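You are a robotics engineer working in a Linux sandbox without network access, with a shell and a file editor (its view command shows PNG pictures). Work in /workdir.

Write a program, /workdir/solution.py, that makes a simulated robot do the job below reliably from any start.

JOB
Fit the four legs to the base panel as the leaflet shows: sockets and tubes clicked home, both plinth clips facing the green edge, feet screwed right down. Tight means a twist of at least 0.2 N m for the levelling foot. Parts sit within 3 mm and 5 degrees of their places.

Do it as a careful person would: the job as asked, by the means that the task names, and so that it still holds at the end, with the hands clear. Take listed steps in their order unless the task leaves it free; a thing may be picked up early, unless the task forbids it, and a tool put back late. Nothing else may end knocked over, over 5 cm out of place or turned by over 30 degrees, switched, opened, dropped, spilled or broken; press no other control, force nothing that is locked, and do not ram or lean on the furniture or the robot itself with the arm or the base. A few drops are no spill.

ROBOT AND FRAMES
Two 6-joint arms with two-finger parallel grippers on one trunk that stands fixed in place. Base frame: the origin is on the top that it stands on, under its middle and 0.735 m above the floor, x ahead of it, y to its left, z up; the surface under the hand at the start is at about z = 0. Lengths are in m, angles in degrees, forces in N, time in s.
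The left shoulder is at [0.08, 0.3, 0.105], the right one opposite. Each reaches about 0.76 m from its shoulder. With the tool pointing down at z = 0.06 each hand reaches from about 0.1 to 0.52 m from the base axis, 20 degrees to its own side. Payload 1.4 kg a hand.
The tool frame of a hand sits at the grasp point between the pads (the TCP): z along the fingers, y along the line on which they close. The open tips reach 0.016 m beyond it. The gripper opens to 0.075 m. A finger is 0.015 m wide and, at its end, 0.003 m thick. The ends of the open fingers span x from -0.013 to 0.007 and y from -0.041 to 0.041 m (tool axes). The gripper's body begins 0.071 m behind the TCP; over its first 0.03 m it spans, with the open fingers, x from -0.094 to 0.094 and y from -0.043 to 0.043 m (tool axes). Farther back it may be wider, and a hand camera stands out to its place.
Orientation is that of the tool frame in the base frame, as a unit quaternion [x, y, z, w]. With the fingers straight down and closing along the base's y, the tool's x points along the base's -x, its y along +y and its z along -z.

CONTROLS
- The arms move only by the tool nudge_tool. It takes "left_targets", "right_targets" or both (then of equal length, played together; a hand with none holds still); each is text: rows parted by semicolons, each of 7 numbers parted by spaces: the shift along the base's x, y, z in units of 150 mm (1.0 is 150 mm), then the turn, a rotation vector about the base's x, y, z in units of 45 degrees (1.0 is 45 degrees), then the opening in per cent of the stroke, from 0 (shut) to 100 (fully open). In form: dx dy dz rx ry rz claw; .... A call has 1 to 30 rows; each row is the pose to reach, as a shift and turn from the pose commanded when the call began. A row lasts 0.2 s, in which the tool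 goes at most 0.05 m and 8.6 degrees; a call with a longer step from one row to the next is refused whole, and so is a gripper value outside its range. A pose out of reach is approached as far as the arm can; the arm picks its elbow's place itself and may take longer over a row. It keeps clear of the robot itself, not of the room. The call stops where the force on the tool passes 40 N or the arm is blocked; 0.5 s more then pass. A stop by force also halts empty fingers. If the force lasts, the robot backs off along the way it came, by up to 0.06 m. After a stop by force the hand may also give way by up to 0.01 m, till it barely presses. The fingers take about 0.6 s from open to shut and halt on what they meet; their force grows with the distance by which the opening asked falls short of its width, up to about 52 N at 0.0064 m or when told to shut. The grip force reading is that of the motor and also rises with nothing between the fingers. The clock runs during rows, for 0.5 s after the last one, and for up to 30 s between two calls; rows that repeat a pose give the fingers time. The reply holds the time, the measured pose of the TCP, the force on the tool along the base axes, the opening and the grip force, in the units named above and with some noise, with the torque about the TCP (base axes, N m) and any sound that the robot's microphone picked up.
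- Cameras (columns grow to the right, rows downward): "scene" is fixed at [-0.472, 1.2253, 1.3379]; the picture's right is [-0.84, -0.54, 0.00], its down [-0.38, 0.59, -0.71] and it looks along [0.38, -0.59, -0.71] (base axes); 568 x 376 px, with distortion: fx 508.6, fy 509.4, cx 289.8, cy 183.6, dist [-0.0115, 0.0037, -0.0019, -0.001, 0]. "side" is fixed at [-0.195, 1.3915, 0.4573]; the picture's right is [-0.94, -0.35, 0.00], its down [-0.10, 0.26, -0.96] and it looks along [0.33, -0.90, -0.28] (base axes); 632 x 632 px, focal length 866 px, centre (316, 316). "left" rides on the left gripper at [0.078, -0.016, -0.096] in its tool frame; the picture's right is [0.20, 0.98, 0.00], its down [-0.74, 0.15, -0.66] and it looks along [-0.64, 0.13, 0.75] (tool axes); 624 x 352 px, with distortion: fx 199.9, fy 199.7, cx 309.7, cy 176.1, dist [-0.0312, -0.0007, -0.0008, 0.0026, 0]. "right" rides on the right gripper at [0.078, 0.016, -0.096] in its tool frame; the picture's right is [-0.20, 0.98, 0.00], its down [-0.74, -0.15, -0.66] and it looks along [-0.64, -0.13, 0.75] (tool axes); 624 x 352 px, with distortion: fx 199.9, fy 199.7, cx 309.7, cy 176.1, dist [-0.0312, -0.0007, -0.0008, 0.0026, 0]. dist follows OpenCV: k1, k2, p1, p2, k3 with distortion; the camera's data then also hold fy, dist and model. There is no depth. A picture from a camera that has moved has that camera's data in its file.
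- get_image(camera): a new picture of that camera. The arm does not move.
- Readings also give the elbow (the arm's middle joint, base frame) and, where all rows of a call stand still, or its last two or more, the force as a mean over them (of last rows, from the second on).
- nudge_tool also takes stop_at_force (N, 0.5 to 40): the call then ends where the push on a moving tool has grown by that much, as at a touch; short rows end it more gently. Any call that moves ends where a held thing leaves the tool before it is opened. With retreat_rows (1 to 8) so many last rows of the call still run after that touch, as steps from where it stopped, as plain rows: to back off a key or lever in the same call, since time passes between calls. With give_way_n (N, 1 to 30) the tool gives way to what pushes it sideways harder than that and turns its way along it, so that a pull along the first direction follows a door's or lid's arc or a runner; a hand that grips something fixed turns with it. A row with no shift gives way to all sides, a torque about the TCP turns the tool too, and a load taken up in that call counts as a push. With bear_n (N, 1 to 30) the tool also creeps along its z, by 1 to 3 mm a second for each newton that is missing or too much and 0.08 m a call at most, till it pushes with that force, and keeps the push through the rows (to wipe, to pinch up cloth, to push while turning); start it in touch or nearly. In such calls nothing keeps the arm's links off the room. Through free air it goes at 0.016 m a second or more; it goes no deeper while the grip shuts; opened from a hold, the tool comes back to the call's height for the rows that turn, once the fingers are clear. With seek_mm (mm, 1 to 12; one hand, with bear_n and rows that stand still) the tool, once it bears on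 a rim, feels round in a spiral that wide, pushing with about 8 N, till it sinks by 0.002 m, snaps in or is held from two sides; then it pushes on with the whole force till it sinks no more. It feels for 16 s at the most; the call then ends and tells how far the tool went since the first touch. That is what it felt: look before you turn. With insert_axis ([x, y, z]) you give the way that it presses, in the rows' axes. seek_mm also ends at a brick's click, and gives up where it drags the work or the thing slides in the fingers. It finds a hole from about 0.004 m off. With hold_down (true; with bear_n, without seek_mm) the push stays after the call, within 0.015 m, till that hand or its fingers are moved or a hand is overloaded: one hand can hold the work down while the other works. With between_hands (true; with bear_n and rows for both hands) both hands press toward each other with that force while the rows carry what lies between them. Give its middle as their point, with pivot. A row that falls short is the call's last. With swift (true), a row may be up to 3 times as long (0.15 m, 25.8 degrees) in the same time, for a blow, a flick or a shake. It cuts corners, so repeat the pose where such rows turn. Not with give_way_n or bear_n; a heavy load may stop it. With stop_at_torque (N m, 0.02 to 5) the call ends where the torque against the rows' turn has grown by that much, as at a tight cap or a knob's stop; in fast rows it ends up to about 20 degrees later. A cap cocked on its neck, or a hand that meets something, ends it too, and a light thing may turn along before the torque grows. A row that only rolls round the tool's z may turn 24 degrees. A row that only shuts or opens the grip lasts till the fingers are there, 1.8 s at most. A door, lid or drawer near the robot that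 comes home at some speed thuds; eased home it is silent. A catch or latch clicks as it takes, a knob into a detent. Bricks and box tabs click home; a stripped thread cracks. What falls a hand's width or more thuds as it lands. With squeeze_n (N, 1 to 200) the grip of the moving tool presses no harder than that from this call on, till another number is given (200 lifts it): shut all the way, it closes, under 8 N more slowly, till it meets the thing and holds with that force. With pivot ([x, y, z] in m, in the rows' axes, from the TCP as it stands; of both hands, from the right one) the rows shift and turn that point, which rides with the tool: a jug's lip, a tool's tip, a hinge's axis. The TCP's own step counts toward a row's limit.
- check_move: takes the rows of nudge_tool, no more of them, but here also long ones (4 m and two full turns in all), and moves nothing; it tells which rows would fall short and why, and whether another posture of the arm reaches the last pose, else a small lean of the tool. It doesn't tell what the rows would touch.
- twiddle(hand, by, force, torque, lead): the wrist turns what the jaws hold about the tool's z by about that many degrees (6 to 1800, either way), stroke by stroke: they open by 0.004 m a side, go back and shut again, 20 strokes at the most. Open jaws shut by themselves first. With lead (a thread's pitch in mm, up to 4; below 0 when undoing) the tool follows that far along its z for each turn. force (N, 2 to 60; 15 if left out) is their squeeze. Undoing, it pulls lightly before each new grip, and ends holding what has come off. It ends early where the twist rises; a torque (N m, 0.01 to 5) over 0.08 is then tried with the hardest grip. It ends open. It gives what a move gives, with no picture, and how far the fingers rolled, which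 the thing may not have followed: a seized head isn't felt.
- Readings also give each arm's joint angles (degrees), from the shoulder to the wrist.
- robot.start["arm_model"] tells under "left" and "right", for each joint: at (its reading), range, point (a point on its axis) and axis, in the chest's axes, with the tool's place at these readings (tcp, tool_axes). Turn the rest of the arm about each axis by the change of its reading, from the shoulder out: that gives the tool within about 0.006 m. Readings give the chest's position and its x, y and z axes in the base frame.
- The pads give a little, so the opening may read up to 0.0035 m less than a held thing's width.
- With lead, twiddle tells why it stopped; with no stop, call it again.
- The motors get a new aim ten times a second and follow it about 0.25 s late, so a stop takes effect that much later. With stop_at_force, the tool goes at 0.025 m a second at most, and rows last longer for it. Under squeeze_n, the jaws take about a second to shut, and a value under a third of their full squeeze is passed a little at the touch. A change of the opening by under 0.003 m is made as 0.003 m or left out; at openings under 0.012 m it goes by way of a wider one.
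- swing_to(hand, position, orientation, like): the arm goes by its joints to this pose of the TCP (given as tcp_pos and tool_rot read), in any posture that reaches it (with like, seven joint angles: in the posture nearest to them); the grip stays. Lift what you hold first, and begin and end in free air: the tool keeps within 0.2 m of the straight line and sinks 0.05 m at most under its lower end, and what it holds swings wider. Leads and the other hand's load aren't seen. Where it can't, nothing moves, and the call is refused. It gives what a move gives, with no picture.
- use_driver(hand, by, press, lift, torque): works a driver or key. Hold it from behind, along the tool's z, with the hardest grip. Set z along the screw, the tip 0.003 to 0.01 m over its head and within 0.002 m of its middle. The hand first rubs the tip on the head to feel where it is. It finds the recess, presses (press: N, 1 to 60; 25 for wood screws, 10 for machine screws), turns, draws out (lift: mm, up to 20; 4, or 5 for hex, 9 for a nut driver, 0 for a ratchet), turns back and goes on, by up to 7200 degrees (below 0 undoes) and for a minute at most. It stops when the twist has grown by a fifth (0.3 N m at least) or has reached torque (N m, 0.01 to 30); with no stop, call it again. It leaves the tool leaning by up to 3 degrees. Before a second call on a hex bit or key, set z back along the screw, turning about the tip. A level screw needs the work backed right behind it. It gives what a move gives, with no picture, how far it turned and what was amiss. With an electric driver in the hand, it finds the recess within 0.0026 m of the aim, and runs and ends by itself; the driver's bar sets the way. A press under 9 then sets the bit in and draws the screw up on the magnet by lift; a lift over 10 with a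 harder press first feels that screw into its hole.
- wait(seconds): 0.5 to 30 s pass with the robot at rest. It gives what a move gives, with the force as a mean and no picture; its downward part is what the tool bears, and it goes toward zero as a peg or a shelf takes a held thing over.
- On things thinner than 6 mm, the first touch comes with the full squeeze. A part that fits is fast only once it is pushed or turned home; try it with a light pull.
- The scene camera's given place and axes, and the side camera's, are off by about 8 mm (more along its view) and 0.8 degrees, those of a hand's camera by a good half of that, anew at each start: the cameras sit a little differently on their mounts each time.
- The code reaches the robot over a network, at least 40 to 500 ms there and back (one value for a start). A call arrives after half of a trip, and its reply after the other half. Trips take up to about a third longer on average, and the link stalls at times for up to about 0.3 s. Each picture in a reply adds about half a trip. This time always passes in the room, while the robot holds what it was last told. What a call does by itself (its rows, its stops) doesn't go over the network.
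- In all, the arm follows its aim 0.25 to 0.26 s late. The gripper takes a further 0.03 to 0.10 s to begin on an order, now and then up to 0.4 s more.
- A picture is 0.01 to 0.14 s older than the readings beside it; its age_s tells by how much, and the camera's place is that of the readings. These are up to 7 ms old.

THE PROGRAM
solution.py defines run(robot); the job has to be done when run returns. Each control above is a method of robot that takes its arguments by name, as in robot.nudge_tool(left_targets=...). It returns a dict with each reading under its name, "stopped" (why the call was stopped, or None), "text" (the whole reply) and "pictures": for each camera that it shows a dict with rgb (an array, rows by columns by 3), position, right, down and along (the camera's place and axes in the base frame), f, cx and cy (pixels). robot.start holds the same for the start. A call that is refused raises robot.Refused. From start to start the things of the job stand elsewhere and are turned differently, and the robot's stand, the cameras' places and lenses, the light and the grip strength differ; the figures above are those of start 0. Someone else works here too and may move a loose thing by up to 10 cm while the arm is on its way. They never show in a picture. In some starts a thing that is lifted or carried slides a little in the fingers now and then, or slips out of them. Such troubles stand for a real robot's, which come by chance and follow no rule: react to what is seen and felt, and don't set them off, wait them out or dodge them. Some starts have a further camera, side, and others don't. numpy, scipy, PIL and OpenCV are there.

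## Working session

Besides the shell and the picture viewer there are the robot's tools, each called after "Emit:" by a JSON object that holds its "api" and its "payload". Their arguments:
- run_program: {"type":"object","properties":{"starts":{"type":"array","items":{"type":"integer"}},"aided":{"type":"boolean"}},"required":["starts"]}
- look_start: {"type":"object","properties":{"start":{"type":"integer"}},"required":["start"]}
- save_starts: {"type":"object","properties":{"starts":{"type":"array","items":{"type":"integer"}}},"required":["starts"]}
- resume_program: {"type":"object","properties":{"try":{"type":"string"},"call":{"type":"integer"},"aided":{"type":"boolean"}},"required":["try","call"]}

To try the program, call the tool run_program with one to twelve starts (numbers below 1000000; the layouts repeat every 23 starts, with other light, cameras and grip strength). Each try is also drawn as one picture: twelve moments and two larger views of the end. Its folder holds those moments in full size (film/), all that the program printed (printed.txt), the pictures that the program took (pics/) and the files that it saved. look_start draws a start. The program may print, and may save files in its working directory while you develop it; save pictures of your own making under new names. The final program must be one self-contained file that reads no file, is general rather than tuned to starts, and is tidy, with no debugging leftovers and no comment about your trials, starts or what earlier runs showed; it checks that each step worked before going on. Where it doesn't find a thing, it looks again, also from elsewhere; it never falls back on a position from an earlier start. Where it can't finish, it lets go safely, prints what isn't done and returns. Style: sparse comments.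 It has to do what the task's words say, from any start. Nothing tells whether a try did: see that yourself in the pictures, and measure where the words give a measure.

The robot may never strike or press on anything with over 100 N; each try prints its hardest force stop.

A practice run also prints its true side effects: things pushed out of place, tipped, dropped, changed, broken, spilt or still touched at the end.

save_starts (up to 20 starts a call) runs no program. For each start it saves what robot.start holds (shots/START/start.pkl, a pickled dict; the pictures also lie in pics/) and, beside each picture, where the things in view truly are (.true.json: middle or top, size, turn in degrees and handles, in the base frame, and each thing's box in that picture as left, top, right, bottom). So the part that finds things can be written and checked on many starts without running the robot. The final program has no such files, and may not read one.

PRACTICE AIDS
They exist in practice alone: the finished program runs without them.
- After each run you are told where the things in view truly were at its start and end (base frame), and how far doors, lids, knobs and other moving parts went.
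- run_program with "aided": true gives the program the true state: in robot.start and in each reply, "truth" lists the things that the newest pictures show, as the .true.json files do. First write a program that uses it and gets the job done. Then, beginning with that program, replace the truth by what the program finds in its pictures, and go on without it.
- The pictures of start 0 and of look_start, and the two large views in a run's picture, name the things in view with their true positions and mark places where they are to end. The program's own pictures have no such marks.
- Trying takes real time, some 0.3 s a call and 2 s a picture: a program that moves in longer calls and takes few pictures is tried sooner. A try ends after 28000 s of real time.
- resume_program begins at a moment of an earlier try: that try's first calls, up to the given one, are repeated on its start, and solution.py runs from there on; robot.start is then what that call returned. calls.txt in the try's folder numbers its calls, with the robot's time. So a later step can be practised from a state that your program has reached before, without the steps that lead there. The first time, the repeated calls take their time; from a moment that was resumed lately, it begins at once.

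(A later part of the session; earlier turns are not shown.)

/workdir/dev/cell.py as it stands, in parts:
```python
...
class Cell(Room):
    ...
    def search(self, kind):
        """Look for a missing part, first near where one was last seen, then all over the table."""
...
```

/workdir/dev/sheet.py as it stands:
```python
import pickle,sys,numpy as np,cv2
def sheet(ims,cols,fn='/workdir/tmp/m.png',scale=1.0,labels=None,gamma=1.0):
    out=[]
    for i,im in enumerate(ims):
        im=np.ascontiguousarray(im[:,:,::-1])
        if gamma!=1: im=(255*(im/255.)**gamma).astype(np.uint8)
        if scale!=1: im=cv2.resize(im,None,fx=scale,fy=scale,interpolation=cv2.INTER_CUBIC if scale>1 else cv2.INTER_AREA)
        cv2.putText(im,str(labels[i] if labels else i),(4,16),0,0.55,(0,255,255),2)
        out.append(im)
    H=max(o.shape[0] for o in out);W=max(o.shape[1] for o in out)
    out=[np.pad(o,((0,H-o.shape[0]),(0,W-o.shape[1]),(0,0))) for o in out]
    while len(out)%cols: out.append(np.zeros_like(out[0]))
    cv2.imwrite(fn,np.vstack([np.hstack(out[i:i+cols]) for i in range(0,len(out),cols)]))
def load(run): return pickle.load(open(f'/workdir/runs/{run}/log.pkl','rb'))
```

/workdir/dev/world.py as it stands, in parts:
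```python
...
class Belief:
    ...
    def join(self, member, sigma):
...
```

```bash
cd /workdir/runs; f() { grep -v -E " (fits|align|travel|truth) " 021_start$1/notes.txt; }; grep found 021_start22/notes.txt | cut -c1-120;  f 4 | awk '$1>640' | head -50 | cut -c1-190; echo; f 5 | awk '$1>690' | head -60 | cut -c1-200; cat /workdir/dev/t30.py
```

```text
97 #61 found socket 0.9609 [0.119 0.013 0.022] [0.0 0.0 1.0]
97 #61 found socket 0.9597 [0.28 0.255 0.028] [0.0 0.0 1.0]
97 #61 found foot 0.9501 [0.412 -0.243 0.021] [0.0 0.0 1.0]
97 #61 found foot 0.9424 [0.475 0.306 0.021] [0.0 0.0 1.0]
97 #61 found tube 0.9372 [0.289 -0.294 0.017] [-0.604 -0.797 0.0]
97 #61 found tube 0.9192 [0.4 0.373 0.017] [-0.988 0.154 0.0]
97 #61 found socket 0.8954 [0.441 -0.137 0.022] [0.459 -0.051 0.887]
97 #61 found foot 0.8903 [0.464 -0.35 0.021] [0.0 0.0 1.0]
97 #61 found foot 0.8839 [0.183 0.457 0.021] [0.0 0.0 1.0]
97 #61 found tube 0.8833 [0.189 -0.243 0.017] [-0.415 -0.91 0.0]
97 #61 found tube 0.8687 [0.27 0.397 0.017] [0.562 -0.827 0.0]
97 #61 found socket 0.7956 [0.149 0.332 0.022] [-0.44 0.14 0.887]
97 #61 found clip 0.7175 [0.537 0.397 0.009] [0.0 0.0 1.0]
97 #61 found clip 0.7025 [0.562 -0.257 0.009] [0.0 0.0 1.0]
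648 #466 gripped 0.0045 [-0.6 0.9 -1.5 1.2 -0.1 -0.2]
652 #470 in hand 0.0045 [-0.1 -0.3 0.9 1.7 -0.2 3.0] True
652 #470 deliver 0 2000
652 #470 put down 12.48 [0.49 0.45 0.009] [0.0 0.0 1.0]
656 #474 in hand 0.0045 [0.2 -0.4 0.9 1.4 -0.2 2.5] True
666 #482 choose [[0.4 6.8] [14.5 17.6]]
666 #482 reach left clip [0.491 0.451 0.009] tilt 30
681 #493 gripped 0.0553 [0.653 -0.893 0.572 -0.07 -0.982 0.375]
685 #497 in hand 0.0553 [-1.4 0.2 -0.8 -1.2 -0.7 -1.4] True
685 #497 deliver 0 0.579
693 #501 in hand 0.0553 [-1.5 0.3 -0.9 -1.1 -0.2 -1.4] True
696 #504 in hand 0.0553 [-1.4 0.3 -0.9 -1.1 0.0 -1.4] True
698 #507 in hand 0.0553 [-1.4 0.3 -0.8 -1.2 0.1 -1.4] True
698 #507 hover [1.0 -0.7 84.9 -0.2 0.5]
701 #509 sunk [0.3 0.0 77.2 -1.3 1.4] [-0.34 0.07 0.04]
703 #510 tried [-0.2 0.1 64.7 -0.8 0.8] [1.6 -1.1 0.7]
705 #513 in hand 0.0553 [-1.4 0.3 -0.7 -1.1 0.3 -1.4] True
708 #517 in hand 0.0553 [-1.4 0.3 -0.6 -1.1 0.5 -1.5] True
708 #517 hover [-0.3 -0.2 51.4 0.2 0.8]
711 #519 sunk [-0.2 0.5 42.4 -1.2 1.8] [-0.53 0.2 0.27]
713 #520 tried [-0.1 1.0 32.1 -0.4 0.7] [2.0 -1.1 0.7]
716 #524 in hand 0.0553 [-1.5 0.3 -0.5 -1.1 0.8 -1.5] True
716 #524 clip [0.4 0.3 18.4 -0.2 0.5] -0.03823 [1.4 -1.4 0.6]
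719 #527 in hand 0.0553 [-1.5 0.3 -0.4 -1.1 0.9 -1.5] True
719 #527 clip [0.1 0.4 5.2 0.4 0.0] -0.2346 [-0.17 -0.67 0.95]
725 #532 left True [-0.388 0.62 -0.321 0.286 -0.184] -0.6028
725 #532 checkpoint 
725 #532 choose [[15.2]]
725 #532 reach right clip [0.462 -0.16 0.009] tilt 0
751 #544 gripped 0.0412 [0.7 -1.4 1.0 0.1 0.0 0.1]
755 #548 in hand 0.0412 [-1.9 -0.0 -0.8 -0.1 0.2 -0.8] True
755 #548 deliver 1 1000
755 #548 put down 12.37 [0.25 -0.17 0.009] [0.0 0.0 1.0]
762 #552 in hand 0.0412 [-2.0 -0.0 -0.4 -0.1 0.1 -0.7] True
770 #559 choose [[48.0]]
770 #559 reach right clip [0.248 -0.173 0.009] tilt 30
788 #570 gripped 0.0552 [0.2 1.1 0.6 0.4 -0.9 0.2]
792 #574 in hand 0.0552 [-0.7 0.1 -1.5 0.3 0.3 0.2] True
792 #574 deliver 1 1000
792 #574 put down 13.07 [0.369 0.166 0.027] [0.0 0.0 1.0]
800 #579 in hand 0.0552 [-0.9 0.1 -1.3 0.2 0.3 0.2] False
812 #588 choose [[48.0]]
812 #588 TROUBLE no clip can be reached
818 #590 choose [[48.0]]
818 #590 TROUBLE no clip can be reached
824 #592 choose [[48.0]]
824 #592 TROUBLE no clip can be reached
830 #594 choose [[48.0]]
830 #594 TROUBLE no clip can be reached
835 #596 choose [[48.0]]

705 #467 gripped 0.0304 [-1.4 0.5 -0.8 -0.1 -0.2 -0.8]
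706 #468 push 3 [-0.226 0.048 -0.359 -0.089 0.0] [0.4 0.5 4.4] 0.0304
708 #469 push 12 [0.47 -0.104 -0.967 -0.219 0.029] [0.2 0.4 9.9] 0.0304
710 #470 push 17 [0.9 -0.3 -1.4 -0.3 0.1] [0.9 0.0 15.3] 0.0301
711 #471 push 22 [1.5 -0.6 -2.3 -0.4 0.2] [0.3 -0.2 19.8] 0.0301
713 #472 push 27 [4.2 -1.0 -5.5 -1.0 0.3] [0.2 -0.1 22.6] 0.0301
714 #473 said ['heard: snap']
714 #473 push 32 [5.4 -1.7 -7.0 -1.3 0.4] [-0.3 -0.1 25.2] 0.0301
722 #479 left True [-2.9 1.1 -0.2 2.2 -1.0] 149.6
722 #479 checkpoint 
722 #479 choose [[0.8 0.5] [48.0 14.2]]
722 #479 reach right clip [0.563 -0.125 0.009] tilt 45
746 #490 gripped 0.0414 [0.6 -2.0 -0.3 0.2 -0.8 -0.1]
752 #496 in hand 0.0414 [-0.401 0.002 0.213 -0.023 0.865 -0.021] False
752 #496 deliver 0 0.3854
759 #499 in hand 0.0414 [3.1 0.1 -7.7 4.5 4.9 3.9] True
765 #505 in hand 0.0414 [7.2 0.1 -12.6 4.6 5.0 3.8] True
769 #509 in hand 0.0414 [7.6 0.1 -13.0 4.7 5.1 3.6] True
769 #509 hover [0.5 1.0 84.5 -0.4 0.1]
773 #511 sunk [0.5 0.7 82.5 -0.5 -0.2] [-1.1 -1.8 3.4]
774 #512 tried [-0.3 0.1 82.4 0.5 0.8] [-2.2 0.3 7.5]
777 #515 in hand 0.0414 [7.5 0.2 -13.0 4.7 5.1 3.5] True
777 #515 hover [0.1 0.8 86.4 0.0 -0.1]
780 #517 sunk [-0.3 0.3 82.4 -0.1 -0.6] [-1.0 -2.5 2.4]
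782 #518 tried [-0.7 0.1 82.4 0.6 0.9] [-1.5 0.0 7.5]
786 #523 in hand 0.0414 [7.5 0.2 -13.0 4.7 5.1 3.5] False
791 #528 in hand 0.0414 [7.5 0.2 -13.0 4.7 5.1 3.5] False
791 #528 hover [0.8 0.2 85.6 -0.1 0.6]
794 #530 sunk [0.3 -0.1 82.1 -0.1 0.1] [-0.9 -1.6 2.8]
796 #531 tried [-0.4 -0.4 82.3 0.6 1.1] [-1.6 0.1 7.4]
800 #536 in hand 0.0414 [7.5 0.2 -13.0 4.7 5.1 3.5] False
805 #541 in hand 0.0414 [7.5 0.2 -13.0 4.7 5.1 3.5] False
805 #541 hover [0.5 0.4 84.2 -0.0 0.3]
808 #543 sunk [-0.2 0.4 82.0 -0.0 0.0] [-1.1 -2.6 1.9]
810 #544 tried [-0.5 -0.1 81.7 0.5 0.9] [-1.9 0.8 7.5]
810 #544 TROUBLE the clip does not go in
814 #547 deliver 0 0.3757
818 #552 in hand 0.0414 [7.5 0.2 -13.0 4.7 5.1 3.5] False
824 #558 in hand 0.0414 [7.5 0.2 -13.0 4.7 5.1 3.5] False
824 #558 hover [0.8 1.0 84.1 -0.2 -0.5]
827 #560 sunk [0.1 1.2 82.0 -0.2 -0.9] [-1.0 -1.1 2.6]
829 #561 tried [-0.6 0.3 81.6 0.5 0.6] [-2.1 0.7 7.3]
834 #567 in hand 0.0414 [7.5 0.2 -13.0 4.7 5.1 3.5] False
839 #572 in hand 0.0414 [7.5 0.2 -13.0 4.7 5.1 3.5] False
839 #572 hover [-0.0 -0.3 86.9 0.2 0.4]
842 #574 sunk [-0.4 -0.7 81.7 0.0 -0.3] [-1.3 -2.9 2.4]
844 #575 tried [-1.0 -1.4 81.6 0.7 0.9] [-1.6 0.6 7.0]
849 #581 in hand 0.0414 [-7.3 0.0 -33.1 4.6 -8.6 4.3] True
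867 #597 in hand 0.0414 [-7.3 0.0 -33.1 4.6 -8.6 4.3] False
884 #613 in hand 0.0414 [-7.3 0.0 -33.1 4.6 -8.6 4.3] False
902 #629 in hand 0.0414 [-7.3 0.0 -33.1 4.6 -8.6 4.3] False
916 #641 hover [-9.1 -1.4 102.3 4.2 2.4]
920 #643 sunk [-12.1 -1.1 102.5 4.8 1.2] [-3.4 -4.3 9.6]
926 #649 in hand 0.0414 [-7.3 0.0 -33.1 4.6 -8.6 4.3] False
943 #665 in hand 0.0414 [-7.3 0.0 -33.1 4.6 -8.6 4.3] False
961 #681 in hand 0.0414 [-7.3 0.0 -33.1 4.6 -8.6 4.3] False
978 #697 in hand 0.0414 [-7.3 0.0 -33.1 4.6 -8.6 4.3] False
993 #709 hover [-10.6 -0.3 100.8 3.7 3.0]
996 #711 sunk [-13.3 0.3 100.9 4.7 2.3] [-2.6 -4.0 10.1]
996 #711 TROUBLE the clip does not go in
from off import *
def why(job,arm,part,g):
    tool=part.pose@TURNS[:1 if part.kind=='clip' else None]@g.T
    ok=(np.abs(tool[:,2,1])<.55)&(tool[:,2,2]<-.25)
    out=[]
    for T in tool[ok]:
        Q=arm.readings_for(np.array([T,raised(T,.03),backed(T,.055)]));m=margin(Q).min()/DEG
        if m>-20:
            Q2=np.nan_to_num(Q)
            out.append((min(m-3,(job.clearance(arm,Q2,g.opening,skip=[part],resting=True).min()-.002)*1000),m,job.clearance(arm,Q2,g.opening,skip=[part],resting=True).min()*1000,elbow_room(arm.hand,Q2).min()*1000,g.tilt,arm.hand,Q[0]/DEG))
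    return out
def best(job,p): return max((o for a in job.arms for g in GRASPS[p.kind] for o in why(job,a,p,g)),key=lambda o:o[0],default=None)
if __name__=='__main__':
  for s in (8,10,22,0):
    job=scene(s)
    p=min((p for p in job.parts if p.kind=='socket'),key=lambda p:min(np.linalg.norm(p.T[:2,3]-arm_base(h)[:2]) for h in SIGN))
    print(s,p.T[:3,3].round(3),[t['yaw'] for t in things(s) if t['name']=='leg socket' and t['tilt']>10])
    for a in range(0,360,45):
        p.T=pose(rz(a*DEG)@ry(27.5*DEG),p.T[:3,3]);o=best(job,p);print('  ',a,'%.0f m%.0f c%.0f e%.0f'%o[:4],*o[4:6],o[6].round())
  for s,k,xy in ((4,'clip',(.6,.43)),(14,'clip',(.606,-.29)),(1,'foot',(.6,.4))):
    job=scene(s);p=min((p for p in job.parts if p.kind==k),key=lambda p:np.linalg.norm(p.T[:2,3]-xy));o=best(job,p);print(s,k,p.T[:3,3].round(3),twist(p.T)[5]/DEG,'%.0f m%.0f c%.0f e%.0f'%o[:4],*o[4:6],o[6].round())
```

```bash
cd /workdir; awk '$1>=722 && $1<=770' runs/021_start5/notes.txt | grep -v align | cut -c1-200; cat dev/v.py
```

```text
722 #479 fits v101 p191/1.00/1.1 s47/1.00/1.3 t49/0.82/1.4 s44/1.00/0.3 s34/1.00/0.6 c139/0.77/0.8 t61/1.00/1.7
722 #479 left True [-2.9 1.1 -0.2 2.2 -1.0] 149.6
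722 #479 truth [0.269 0.25 0.076] ([0.274, 0.25, 0.077], 130.0, 0)
722 #479 checkpoint 
722 #479 choose [[0.8 0.5] [48.0 14.2]]
722 #479 reach right clip [0.563 -0.125 0.009] tilt 45
722 #479 travel left [95.0 -15.0 100.0 80.0 0.0 0.0] 1
730 #481 travel right [7.4 51.6 46.4 65.6 -45.4 -70.8] 2
737 #484 fits v102 p110/0.99/1.8 f86/0.84/2.9 t22/0.77/0.5 s40/0.80/0.7 t36/0.58/1.7! s28/0.86/1.2 c126/0.90/3.2
742 #488 fits v103 p33/1.00/0.5 f60/0.80/2.5 s17/0.41/0.2! t14/0.93/0.3! t34/0.68/1.4 c106/0.68/2.0
746 #490 gripped 0.0414 [0.6 -2.0 -0.3 0.2 -0.8 -0.1]
750 #494 fits v104 p115/1.00/1.6 f87/0.87/2.5 t38/0.82/0.5 s33/0.79/0.5 t37/0.54/0.7! s20/0.60/0.3! t21/0.76/0.5 c80/0.49/1.3!
752 #496 fits v105 p114/1.00/1.3 f88/0.89/2.1 t37/0.78/0.4 s33/0.79/0.5 t37/0.43/0.7! s20/0.60/0.3! t21/0.76/0.5 c72/0.33/3.3!
752 #496 in hand 0.0414 [-0.401 0.002 0.213 -0.023 0.865 -0.021] False
752 #496 deliver 0 0.3854
752 #496 travel right [71.7 24.3 67.3 68.9 40.4 63.9] 3
759 #499 fits v106 p77/0.99/1.9 t54/0.98/1.7 s13/0.46/1.1! t44/0.75/2.2 s19/0.89/1.5 t44/0.82/0.8 c76/0.76/2.8
759 #499 in hand 0.0414 [3.1 0.1 -7.7 4.5 4.9 3.9] True
764 #503 fits v107 p84/1.00/2.4 t67/0.99/0.9 t62/0.61/1.2 t45/0.76/1.6 c77/0.55/1.4!
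765 #505 fits v108 p84/1.00/2.1 t67/0.99/0.6 t62/0.60/1.2! f58/0.98/1.1 c72/0.69/1.8
765 #505 in hand 0.0414 [7.2 0.1 -12.6 4.6 5.0 3.8] True
769 #509 fits v109 p75/0.99/0.9 t68/0.96/1.1 t36/0.75/3.4 t45/0.80/1.2 c73/0.78/1.6
769 #509 in hand 0.0414 [7.6 0.1 -13.0 4.7 5.1 3.6] True
769 #509 hover [0.5 1.0 84.5 -0.4 0.1]
import sys,cv2,numpy as np
from sheet import sheet
# v.py run:n[,n..] ... [c=cols] [s=scale] [crop]
cols,scale,crop,g=2,0.75,False,0.75
ims,labs=[],[]
for a in sys.argv[1:]:
    if a.startswith('c='): cols=int(a[2:])
    elif a.startswith('s='): scale=float(a[2:])
    elif a=='crop': crop=True
    else:
        r,ns=a.split(':');a,b=r.split('_');r='%03d_start%s'%(int(a),b)
        for n in ns.split(','):
            im=cv2.imread('/workdir/runs/%s/v%03d.jpg'%(r,int(n)))[:,:,::-1];ims.append(im);labs.append('%s:%s'%(b,n))
if crop: ims=[im[40:460,240:700] for im in ims]
sheet(ims,cols,scale=scale,labels=labs,gamma=g)
```

```bash
cd /workdir; python3 dev/v.py 21_5:102,103,104,105,106,109 c=3 s=1.0 crop
```

```text
(no output)
```

View /workdir/tmp/m.png

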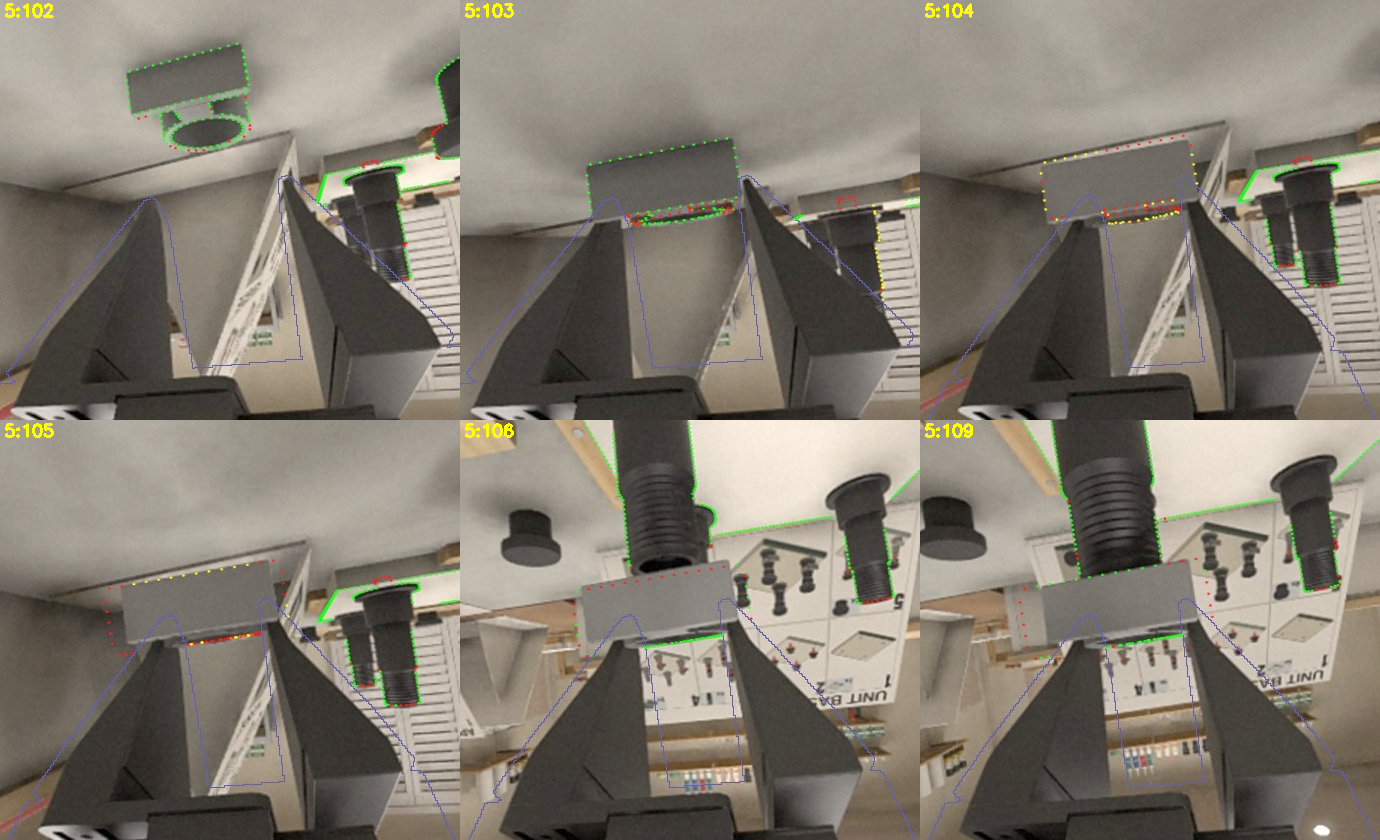

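```bash
cd /workdir/runs; python3 - <<'E'
import glob,re,numpy as np
for f in sorted(glob.glob('013_*/notes.txt')+glob.glob('021_*/notes.txt')):
    prev=None;kind=None
    for l in open(f):
        w=l.split()
        if len(w)<3: continue
        if w[2]=='reach': kind=w[4]+' '+w[-1];prev=None
        if w[2]=='in':
            v=np.array(re.search(r'\[(.*)\]',l)[1].split(),float);ok=w[-1]=='True'
            d=v-(prev if prev is not None else 0)
            if (np.abs(d[[0,2]]).max()>(2.5 if prev is None else 1.0) or abs(d[4])>2.5 or not ok) and not f.startswith('021_start5'): print(f[:12],w[0],kind,'first' if prev is None else '',w[4],v.round(1),ok)
            prev=v
E
grep -h -B6 -A3 "left the tool" 021_start12/notes.txt | grep -v -E "align|fits" | cut -c1-200 | head -12
```

```text
013_start12/ 304 socket 10 first 0.0419 [-2.5 -0.   1.3  0.4  2.8  2.3] True
013_start12/ 416 tube -45 first 0.0329 [ 3.6 -0.7  0.5 -4.5  4.3  3.3] True
013_start3/n 235 socket 10  0.0418 [-0.9  0.2  0.4  2.   0.4  8.9] True
013_start3/n 241 socket 10  0.0418 [-2.   0.2 -0.3  3.8  1.1 19.8] True
013_start3/n 245 socket 10  0.0418 [-0.1  0.2 -0.2  3.6 -0.5 19.8] True
013_start5/n 526 tube -45 first 0.033 [ 3.4 -0.3  0.1 -2.3  3.3  1.3] True
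013_start7/n 729 clip 30 first 0.0413 [-0.1  0.   0.4  0.1  1.3  0.1] False
013_start7/n 751 clip 30  0.0413 [-0.7  0.2  0.1  0.5 -0.4 -0.1] False
013_start7/n 757 clip 30  0.0413 [-0.7  0.2  0.2  0.5 -0.4 -0.1] False
013_start7/n 761 clip 30  0.0413 [-0.7  0.2  0.2  0.5 -0.4 -0.1] False
013_start7/n 770 clip 30  0.0413 [-0.7  0.2  0.1  0.5 -0.4 -0.1] False
013_start7/n 776 clip 30  0.0413 [-0.7  0.2  0.1  0.5 -0.4 -0.1] False
013_start7/n 780 clip 30  0.0413 [-0.7  0.2  0.1  0.5 -0.4 -0.1] False
021_start1/n 462 tube -45 first 0.033 [-0.1  0.  -0.4  0.4 -0.4 -0.4] False
021_start1/n 662 clip 45  0.055 [-2.7 -0.4  0.4  1.3  1.1  1.7] False
021_start1/n 666 clip 45  0.055 [-2.7 -0.4  0.4  1.3  1.1  1.7] False
021_start1/n 736 clip -20  0.0552 [ 2.2 -0.2 -1.8 -0.5 -1.   0.7] False
021_start10/ 367 tube -45 first 0.0324 [ 0.9  0.2 -0.2  1.6  2.6 -1.2] True
021_start10/ 549 tube 70 first 0.033 [-0.1  0.  -0.  -2.   2.6 -0.7] True
021_start10/ 1232 tube -45 first 0.0328 [ 1.7 -0.3  0.1 -2.7  3.5  2.2] True
021_start12/ 451 tube -45 first 0.0329 [ 1.9 -0.6 -0.6 -4.   3.9  2.9] True
021_start14/ 320 tube -45 first 0.0331 [ 0.   0.3 -0.8  3.   2.7 -2.2] True
021_start14/ 396 tube -45 first 0.0331 [ 2.5 -0.4 -1.1 -2.6  4.7  2. ] True
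021_start14/ 413 tube -45  0.0331 [ 2.  -0.  -1.7  0.1  4.  -0.7] False
021_start14/ 416 tube -45  0.0331 [ 2.  -0.  -1.7  0.1  4.  -0.7] False
021_start14/ 464 tube -45 first 0.0331 [ 0.2  0.2 -1.6  2.4  2.6 -1.6] True
021_start14/ 616 clip 30  0.0551 [-0.9 -0.1 -0.4  0.1 -0.5  0.8] False
021_start14/ 620 clip 30  0.0551 [-0.8 -0.1 -0.5  0.1 -0.5  0.8] False
021_start14/ 624 clip 30  0.0551 [-0.8 -0.1 -0.6  0.1 -0.5  0.9] False
021_start14/ 632 clip 30  0.0551 [-0.8 -0.1 -0.6  0.1 -0.5  0.9] False
021_start14/ 635 clip 30  0.0551 [-0.9 -0.1 -0.5  0.1 -0.5  0.9] False
021_start14/ 643 clip 30  0.0551 [-0.9 -0.1 -0.5  0.1 -0.5  0.8] False
021_start14/ 647 clip 30  0.0551 [-0.9 -0.1 -0.4  0.1 -0.5  0.8] False
021_start18/ 205 socket 10  0.0409 [-1.3 -0.  -0.2  0.5 -0.2  1.5] False
021_start18/ 211 socket 10  0.0409 [-1.2 -0.  -0.4  0.5 -0.2  1.3] False
021_start18/ 216 socket 10  0.0409 [-1.2  0.  -0.5  0.5 -0.2  1. ] False
021_start18/ 222 socket 10  0.0409 [-1.2  0.  -0.6  0.4 -0.2  0.7] False
021_start18/ 228 socket 10  0.0409 [-1.2  0.  -0.7  0.4 -0.2  0.6] False
021_start18/ 732 tube -55  0.0329 [-0.9  0.3 -0.9  7.7  0.1 -4.1] True
021_start18/ 1055 tube 70 first 0.0292 [-3.6  0.2  1.7  3.6 -0.8  0.8] True
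021_start2/n 242 socket 10 first 0.0422 [-0.2  0.2 -1.9  0.2  2.7  3.2] True
021_start3/n 786 clip 30  0.0551 [-1.9  0.2 -0.3  0.5  0.5  0.8] False
021_start3/n 805 clip 30  0.0551 [-1.6  0.2 -0.8  0.5 -0.8  0.7] False
021_start3/n 817 clip 30  0.0551 [-1.6  0.2 -0.8  0.5 -0.8  0.7] False
021_start3/n 837 clip 30  0.0551 [-1.7  0.2 -0.4  0.8 -2.3  1. ] False
021_start3/n 843 clip 30  0.0551 [-1.7  0.2 -0.4  0.8 -2.3  1. ] False
021_start4/n 354 tube -45 first 0.0323 [-3.  -0.1  1.8 -0.1  0.6  0.2] True
021_start4/n 582 tube -45 first 0.033 [ 1.2 -0.3  0.6 -3.4  3.1  2.6] True
021_start4/n 800 clip 30  0.0552 [-0.9  0.1 -1.3  0.2  0.3  0.2] False
021_start8/n 440 tube 30 first 0.0294 [-2.6  0.1  1.6  2.5 -1.3  3.7] True
021_start8/n 708 clip 30  0.0552 [-1.   0.  -0.5  0.5 -0.3  1.2] False
021_start8/n 713 clip 30  0.0552 [-1.   0.  -0.4  0.5 -0.3  1.2] False
021_start8/n 718 clip 30  0.0552 [-1.1  0.  -0.3  0.5 -0.3  1.2] False
915 #676 gripped 0.0564 [-0.984 -0.317 0.971 0.213 -0.546 -0.409]
918 #679 in hand 0.0564 [0.8 -0.0 -1.3 0.3 0.9 0.7] True
918 #679 deliver 0 0.1058
918 #679 travel right [55.5 30.6 50.5 80.1 -23.8 -50.8] 2
920 #680 said ['stopped in row 6 (right hand): the held thing left the tool; the commanded pose is now the measured one']
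920 #680 TROUBLE the right arm: stopped in row 6 (right hand): the held thing left the tool; the commanded pose is now the measured one
923 #683 travel right [-95.0 -15.0 100.0 80.0 -0.0 -0.0] 1
928 #684 travel left [-26.5 23.0 68.8 64.4 25.4 -102.4] 1
```

```bash
cd /workdir/runs; f() { grep -v -E " (fits|align|truth|in hand) " 021_start$1/notes.txt; }; f 10 | grep -B14 -A3 -E "TROUBLE the (right|tube)" | cut -c1-170 | head -120
```

```text
329 #206 push 22 [1.1 0.2 1.9 -0.1 0.1] [-0.2 0.2 22.9] 0.041
331 #207 said ['heard: snap']
331 #207 push 27 [2.0 -0.0 -3.1 -0.2 0.2] [-0.0 -0.2 23.0] 0.041
337 #212 left True [-0.325 -0.11 -0.38 0.366 0.203] 159.3
337 #212 checkpoint 
337 #212 choose [[7.1 7.0 3.7 7.1] [10.2 15.0 3.2 3.6] [4.0 3.8 3.1 3.6] [14.1 19.2 4.1 4.5]]
337 #212 reach right tube [0.183 -0.128 0.017] tilt -45
337 #212 travel left [95.0 -15.0 100.0 80.0 0.0 0.0] 1
345 #214 travel right [21.6 -17.2 134.9 63.5 -47.9 -90.9] 1
364 #226 gripped 0.0324 [-0.454 0.925 -0.276 -0.213 -0.265 0.181]
367 #229 deliver 2 3.35
367 #229 travel right [59.6 56.5 34.9 78.6 39.4 -96.4] 2
422 #275 hover [-0.6 -0.0 33.8 0.9 0.2]
426 #277 sunk [-2.8 0.6 16.7 1.0 -1.3] [0.8 1.5 1.5]
426 #277 TROUBLE the right arm cannot reach there
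428 #279 TROUBLE the right arm cannot reach there
431 #281 deliver 2 2.265
431 #281 travel right [60.0 50.8 46.8 69.5 41.5 -100.7] 1
460 #308 hover [-0.4 0.0 33.0 0.4 0.2]
464 #310 sunk [0.3 0.8 23.5 -0.2 -0.6] [-0.9 -2.4 0.1]
465 #311 tried [-1.1 0.3 3.8 0.2 -1.0] [2.4 4.3 -0.2]
467 #312 push 3 [-1.2 0.1 -1.3 0.5 -0.3] [0.8 3.2 4.6] 0.0324
470 #313 push 12 [0.5 0.6 -6.0 -0.1 -0.1] [-0.6 -0.8 9.9] 0.0324
472 #314 push 17 [1.6 0.0 -8.0 -0.4 -0.2] [-0.4 -0.7 14.4] 0.0324
474 #315 said ['stopped in row 4 (right hand): the arm was blocked; the commanded pose is now the measured one']
474 #315 TROUBLE the right arm: stopped in row 4 (right hand): the arm was blocked; the commanded pose is now the measured one
481 #321 left True [-0.4 0.7 -1.6 1.5 -0.3] -10.38
481 #321 reach right tube [0.45 0.076 0.074] tilt 45
483 #322 travel right [34.0 40.1 46.6 60.3 -38.0 -41.2] 2
--
690 #457 reach left tube [0.166 0.544 0.017] tilt 70
690 #457 travel right [-95.0 -15.0 100.0 80.0 -0.0 -0.0] 1
697 #458 travel left [81.0 23.2 93.3 79.4 12.5 -33.7] 1
710 #469 gripped 0.033 [-0.325 -0.424 -0.275 -0.165 -0.136 -0.108]
713 #472 deliver 1 2.452
713 #472 travel left [-52.1 -47.1 150.4 36.5 -62.6 -46.0] 2
787 #533 hover [-0.5 -0.4 28.1 -0.8 -2.7]
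790 #535 sunk [-1.5 -3.6 29.3 -0.6 -3.3] [-0.5 -0.58 -0.59]
858 #593 hover [-1.6 -0.1 34.1 -0.2 -2.8]
862 #595 sunk [-0.4 -3.2 27.3 -2.1 -1.3] [-0.5 -0.48 0.05]
929 #653 hover [-2.0 -1.1 32.8 -1.0 -2.8]
932 #655 sunk [-1.4 -4.2 27.6 -2.4 -1.7] [-0.88 -0.17 0.9]
994 #708 hover [-2.2 -1.2 33.9 0.5 -2.0]
997 #710 sunk [-2.1 -4.1 27.3 -1.2 -0.5] [-1.7 0.1 1.3]
997 #710 TROUBLE the tube does not go in
1001 #713 deliver 1 1.686
1001 #713 travel left [-52.8 -45.2 149.5 38.7 -64.1 -49.5] 1
1072 #774 hover [-0.9 -2.8 33.3 0.3 -0.4]
1074 #776 sunk [0.5 -7.0 27.1 -1.5 1.8] [-1.1 0.6 1.6]
1136 #829 hover [-1.4 -0.4 33.3 0.7 -2.4]
1139 #831 sunk [-0.3 -4.3 28.2 -0.8 -0.7] [-0.93 0.27 0.38]
1173 #861 hover [-0.6 1.5 33.1 0.4 -2.7]
1177 #863 sunk [0.3 -2.3 28.8 -0.9 -0.9] [-0.75 -0.24 0.43]
1184 #870 hover [-2.0 2.0 34.9 0.9 -1.9]
1188 #872 sunk [-1.5 -2.8 28.0 -0.8 1.1] [-0.8 0.4 1.6]
1188 #872 TROUBLE the tube does not go in
1192 #875 deliver 1 1.614
1192 #875 put down 2.895 [0.36 0.162 0.035] [0.0 1.0 0.0]
1192 #875 travel left [-6.4 11.0 110.6 58.0 20.3 -96.3] 2
```

```bash
cd /workdir/runs; awk '$1>=713 && $1<=792' 021_start10/notes.txt | grep -v -E "fits" | cut -c1-150 | head -70
```

```text
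713 #472 in hand 0.033 [1.1 0.2 0.4 0.3 0.8 0.2] True
713 #472 deliver 1 2.452
713 #472 travel left [-52.1 -47.1 150.4 36.5 -62.6 -46.0] 2
722 #476 in hand 0.033 [1.3 0.1 0.3 0.2 0.6 0.2] True
725 #479 in hand 0.033 [1.1 0.1 0.2 0.5 0.8 0.3] True
725 #479   align [1.3 -9.4 0.2 -1.9 -0.9 0.1] [-1.2 1.4 -0.1 0.0 -1.6 -2.8]
726 #480   align [-2.7 -0.7 -0.5 -0.8 -0.7 0.1] [-0.6 1.2 -0.5 0.4 -0.3 -3.1]
728 #481   align [-0.7 -8.0 1.0 0.0 -0.2 0.2] [-1.0 1.2 -0.2 0.6 -0.5 -1.6]
729 #482   align [-1.1 -0.3 -1.1 -0.1 -0.0 0.3] [-0.576 0.657 -0.159 -0.533 -0.233 -0.839]
730 #483   align [-1.0 -1.2 -0.4 -0.0 -0.0 0.3] [-0.3 1.0 -0.3 1.4 -0.2 -1.7]
731 #484   align [0.1 -1.1 0.0 -0.0 -0.2 0.4] [-0.5 1.3 -0.5 0.6 0.0 -1.3]
732 #485   align [0.3 -1.2 -0.4 0.1 -0.3 0.4] [-0.5 1.0 -0.4 0.4 -0.6 -2.0]
734 #486   align [-0.8 -2.6 0.0 0.4 -0.4 0.4] [-0.7 1.1 -0.5 0.5 -0.6 -1.7]
735 #487   align [0.4 -2.0 0.5 0.4 -0.8 0.5] [-0.6 1.0 -1.2 0.4 -0.1 -1.1]
736 #488   align [-0.2 -2.5 0.7 0.5 -0.9 0.4] [-0.5 1.1 -1.6 0.5 -0.5 -1.6]
737 #489   align [-1.2 -3.6 -0.2 0.6 -0.9 0.4] [-0.6 1.1 -1.9 0.4 -0.5 -1.9]
738 #490   align [-1.5 -4.5 -0.8 -0.3 -1.1 0.5] [-0.8 1.4 -1.9 0.4 -0.3 -1.1]
741 #493 in hand 0.033 [1.2 0.2 0.3 1.1 0.6 0.5] True
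741 #493   align [-0.9 -2.1 -0.8 -0.1 -0.9 0.6] [-0.9 1.4 -0.4 0.4 -0.4 -1.9]
742 #494   align [-0.9 -2.7 0.2 0.1 -1.0 0.6] [-0.3 0.9 -0.4 0.4 -0.3 -1.9]
744 #495   align [-2.3 -4.4 -1.1 0.2 -1.0 0.5] [-0.7 1.1 -0.4 0.4 -0.4 -2.2]
745 #496   align [-0.7 -4.8 -0.6 -0.3 -1.1 0.7] [-1.3 1.5 -0.4 0.4 -0.7 -1.4]
746 #497   align [-2.4 -6.3 -0.2 0.1 -1.3 0.6] [-1.2 1.3 -0.4 0.5 -1.0 -3.0]
747 #498   align [-1.2 -4.5 -0.0 0.3 -1.4 0.6] [-1.2 1.0 -0.4 0.4 -0.6 -2.1]
748 #499   align [1.9 -0.3 0.2 -0.0 -1.2 0.8] [-1.0 1.2 -0.4 0.3 -1.8 -2.5]
750 #500   align [-1.2 -3.9 1.0 0.2 -0.3 0.9] [-0.6 1.0 -0.3 -0.1 -0.5 -1.0]
751 #501   align [-0.5 -1.4 0.9 0.6 -0.7 1.1] [-1.1 0.9 -1.5 0.3 -0.6 -1.3]
752 #502   align [-1.9 -3.2 -0.6 0.8 -0.8 1.0] [-1.1 0.7 -0.4 0.3 -0.9 -1.9]
753 #503   align [-1.0 -4.7 -0.4 0.3 -0.8 1.1] [-1.0 1.4 -0.4 0.2 -0.6 -1.3]
754 #504   align [-2.5 -1.0 -0.7 0.2 -0.8 1.2] [-0.9 1.0 -0.4 -0.4 -0.3 -0.7]
757 #507 in hand 0.033 [1.1 0.2 0.2 1.1 0.8 0.5] True
757 #507   align [-0.2 -4.4 1.6 0.6 -0.3 1.4] [-1.4 1.0 -0.4 -0.1 -1.1 -1.3]
758 #508   align [-1.6 -5.0 2.0 1.0 -0.5 1.4] [-1.0 1.1 -1.8 0.2 -0.9 -2.2]
760 #509   align [-0.6 -1.8 -0.5 -0.1 -0.8 1.5] [-1.2 0.8 -1.8 0.2 -0.8 -1.0]
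761 #510   align [-2.2 -3.6 0.1 0.5 -1.1 1.4] [-1.5 1.2 -0.4 0.2 -1.4 -1.7]
762 #511   align [-0.8 -2.4 -0.1 0.3 -1.3 1.6] [-1.7 0.9 -0.4 0.3 -1.6 -1.5]
763 #512   align [-2.7 -5.0 -0.5 0.5 -1.4 1.5] [-1.0 0.7 -0.4 0.3 -0.7 -2.1]
764 #513   align [-0.1 -1.5 -0.0 0.5 -1.6 1.7] [-1.4 1.1 -0.4 0.3 -1.2 -0.8]
765 #514   align [-1.1 -2.5 -0.6 0.7 -1.7 1.7] [-1.0 1.1 -0.4 0.3 -1.0 -1.4]
766 #515   align [-0.9 -6.0 1.4 0.6 -0.9 2.0] [-1.4 0.7 0.1 -1.2 -1.0 -0.4]
768 #516   align [-1.0 0.4 -1.4 0.4 -0.7 2.2] [-1.5 1.2 0.0 -0.8 -1.4 -1.4]
769 #517   align [-2.2 -3.5 2.3 1.6 -0.3 2.2] [-1.2 1.3 -0.1 -0.3 -1.2 -0.8]
770 #518   align [-1.3 -4.4 1.6 0.5 -0.3 2.4] [-1.6 1.0 -1.8 -0.2 -1.3 -1.0]
772 #521 in hand 0.033 [1.2 0.2 0.2 1.2 0.6 0.6] True
772 #521   align [-3.1 -2.7 -0.8 0.3 -0.5 2.4] [-1.0 0.6 -1.7 -0.2 -0.9 -2.2]
774 #522   align [-1.9 -3.1 -0.3 0.2 -0.6 2.6] [-1.7 1.3 -0.5 1.3 -1.4 -1.2]
775 #523   align [-0.7 -0.8 0.5 0.3 -0.8 2.7] [-1.4 0.7 -0.4 0.4 -1.2 -0.5]
777 #524   align [-2.8 -3.1 -0.7 0.6 -0.9 2.6] [-1.8 0.7 -0.4 0.4 -1.8 -1.2]
778 #525   align [-2.0 -3.3 -0.4 -0.2 -0.9 2.9] [-1.6 1.2 -0.4 0.5 -1.3 -0.7]
779 #526   align [-3.4 -5.0 -0.2 0.3 -1.1 2.8] [-1.6 0.4 -0.4 1.2 -1.5 -2.0]
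780 #527   align [-0.8 -0.8 0.1 0.4 -1.2 3.0] [-1.7 0.6 -0.4 0.4 -1.7 -0.9]
781 #528   align [-2.3 -2.5 -0.1 0.6 -1.3 3.0] [-1.3 0.7 -0.4 0.4 -1.2 -1.3]
782 #529   align [-1.0 -1.9 0.0 -0.1 -1.3 3.2] [-1.6 0.3 -0.4 0.4 -1.5 -0.6]
784 #530   align [-1.9 -3.4 1.1 1.0 -0.8 3.2] [-1.5 0.4 0.4 0.4 -1.6 -1.5]
785 #531   align [0.1 -0.5 -0.4 1.1 -0.7 3.3] [-1.2 0.5 0.2 0.3 -0.9 -0.3]
786 #532   align [-1.3 -2.0 0.2 1.4 -0.7 3.3] [-1.3 1.0 -0.0 0.4 -1.4 -0.5]
787 #533 hover [-0.5 -0.4 28.1 -0.8 -2.7]
790 #535 sunk [-1.5 -3.6 29.3 -0.6 -3.3] [-0.5 -0.58 -0.59]
```

```bash
cd /workdir/runs; python3 - <<'E'
import glob,re,numpy as np
# per delivery: posture, calls needed from deliver to tried-success
for f in sorted(glob.glob('021_*/notes.txt')):
    L=[l.split() for l in open(f)];cur=None
    for i,w in enumerate(L):
        if len(w)<3: continue
        if w[2]=='reach': kind=w[4]+' '+w[-1]
        if w[2]=='deliver' and L[i+1][2]=='travel': cur=dict(t=int(w[0]),hole=w[3],cost=w[4],q=' '.join(L[i+1][3:10]),al=0,h=0)
        if cur:
            cur['al']+=w[2]=='align';cur['h']+=w[2]=='hover'
            if w[2] in('push','clip','stroke','TROUBLE'):
                if cur['al']>(24 if 'clip' in kind else 14) or w[2]=='TROUBLE': print(f[4:11],kind,cur,w[2]=='TROUBLE')
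                cur=None
E
```

```text
start1/ tube -45 {'t': 462, 'hole': '0', 'cost': '2.099', 'q': 'right [41.2 30.5 82.4 64.0 -44.8 88.1]', 'al': 15, 'h': 1} False
start10 tube -45 {'t': 367, 'hole': '2', 'cost': '3.35', 'q': 'right [59.6 56.5 34.9 78.6 39.4 -96.4]', 'al': 33, 'h': 1} True
start10 tube -45 {'t': 431, 'hole': '2', 'cost': '2.265', 'q': 'right [60.0 50.8 46.8 69.5 41.5 -100.7]', 'al': 16, 'h': 1} False
start10 tube 70 {'t': 549, 'hole': '3', 'cost': '3.069', 'q': 'left [14.7 7.4 115.9 20.4 69.5 53.2]', 'al': 24, 'h': 2} False
start10 tube 70 {'t': 713, 'hole': '1', 'cost': '2.452', 'q': 'left [-52.1 -47.1 150.4 36.5 -62.6 -46.0]', 'al': 186, 'h': 4} True
start10 tube 70 {'t': 1001, 'hole': '1', 'cost': '1.686', 'q': 'left [-52.8 -45.2 149.5 38.7 -64.1 -49.5]', 'al': 118, 'h': 4} True
start10 clip 15 {'t': 1408, 'hole': '1', 'cost': '0.1043', 'q': 'left [-11.7 -13.0 103.5 75.7 -0.4 -9.7]', 'al': 96, 'h': 2} False
start12 socket 10 {'t': 282, 'hole': '1', 'cost': '0.0806', 'q': 'left [-13.0 -12.3 124.9 55.7 6.6 18.1]', 'al': 18, 'h': 1} False
start12 tube -45 {'t': 343, 'hole': '2', 'cost': '1.853', 'q': 'left [-48.5 33.4 76.5 68.2 -38.9 91.8]', 'al': 18, 'h': 1} False
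start12 foot 30 {'t': 918, 'hole': '0', 'cost': '0.1058', 'q': 'right [55.5 30.6 50.5 80.1 -23.8 -50.8]', 'al': 0, 'h': 0} True
start14 tube -45 {'t': 320, 'hole': '2', 'cost': '2.098', 'q': 'right [4.9 28.3 85.2 62.7 -41.3 100.7]', 'al': 15, 'h': 3} False
start18 socket 20 {'t': 316, 'hole': '1', 'cost': '0.2978', 'q': 'right [64.2 48.8 44.0 71.4 8.5 29.1]', 'al': 31, 'h': 2} False
start18 tube -55 {'t': 410, 'hole': '2', 'cost': '2.446', 'q': 'right [54.3 39.1 74.8 59.6 53.0 -101.8]', 'al': 161, 'h': 4} True
start18 tube -55 {'t': 646, 'hole': '2', 'cost': '2.433', 'q': 'right [54.0 36.9 75.8 59.7 49.0 -104.9]', 'al': 32, 'h': 4} True
start2/ socket 10 {'t': 138, 'hole': '2', 'cost': '0.03484', 'q': 'left [-39.2 39.0 60.7 70.1 3.4 20.3]', 'al': 20, 'h': 1} False
start2/ tube 70 {'t': 430, 'hole': '2', 'cost': '1.693', 'q': 'right [26.8 20.5 99.0 16.1 -66.1 -45.2]', 'al': 24, 'h': 1} False
start2/ tube -45 {'t': 527, 'hole': '3', 'cost': '1.946', 'q': 'left [8.6 21.3 96.0 71.9 43.9 -77.3]', 'al': 17, 'h': 1} False
start4/ tube -45 {'t': 441, 'hole': '3', 'cost': '1.941', 'q': 'left [14.7 27.2 87.6 70.3 43.3 -84.7]', 'al': 16, 'h': 2} False
start5/ socket 10 {'t': 135, 'hole': '2', 'cost': '0.1069', 'q': 'left [-28.5 42.7 54.6 71.6 -2.6 -20.4]', 'al': 28, 'h': 1} False
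start5/ tube 60 {'t': 457, 'hole': '3', 'cost': '1.328', 'q': 'left [11.3 6.0 110.0 32.6 56.5 53.0]', 'al': 18, 'h': 2} False
start5/ clip 45 {'t': 752, 'hole': '0', 'cost': '0.3854', 'q': 'right [71.7 24.3 67.3 68.9 40.4 63.9]', 'al': 11, 'h': 4} True
start5/ clip 45 {'t': 814, 'hole': '0', 'cost': '0.3757', 'q': 'right [70.5 19.0 77.9 54.0 41.4 53.2]', 'al': 100, 'h': 4} True
start8/ socket 10 {'t': 165, 'hole': '3', 'cost': '0.08025', 'q': 'left [-7.8 25.5 82.1 58.3 -1.8 -4.4]', 'al': 21, 'h': 1} False
start8/ clip 30 {'t': 777, 'hole': '1', 'cost': '0.1463', 'q': 'left [-17.8 -30.9 116.8 59.9 -8.1 -11.1]', 'al': 41, 'h': 2} False
```

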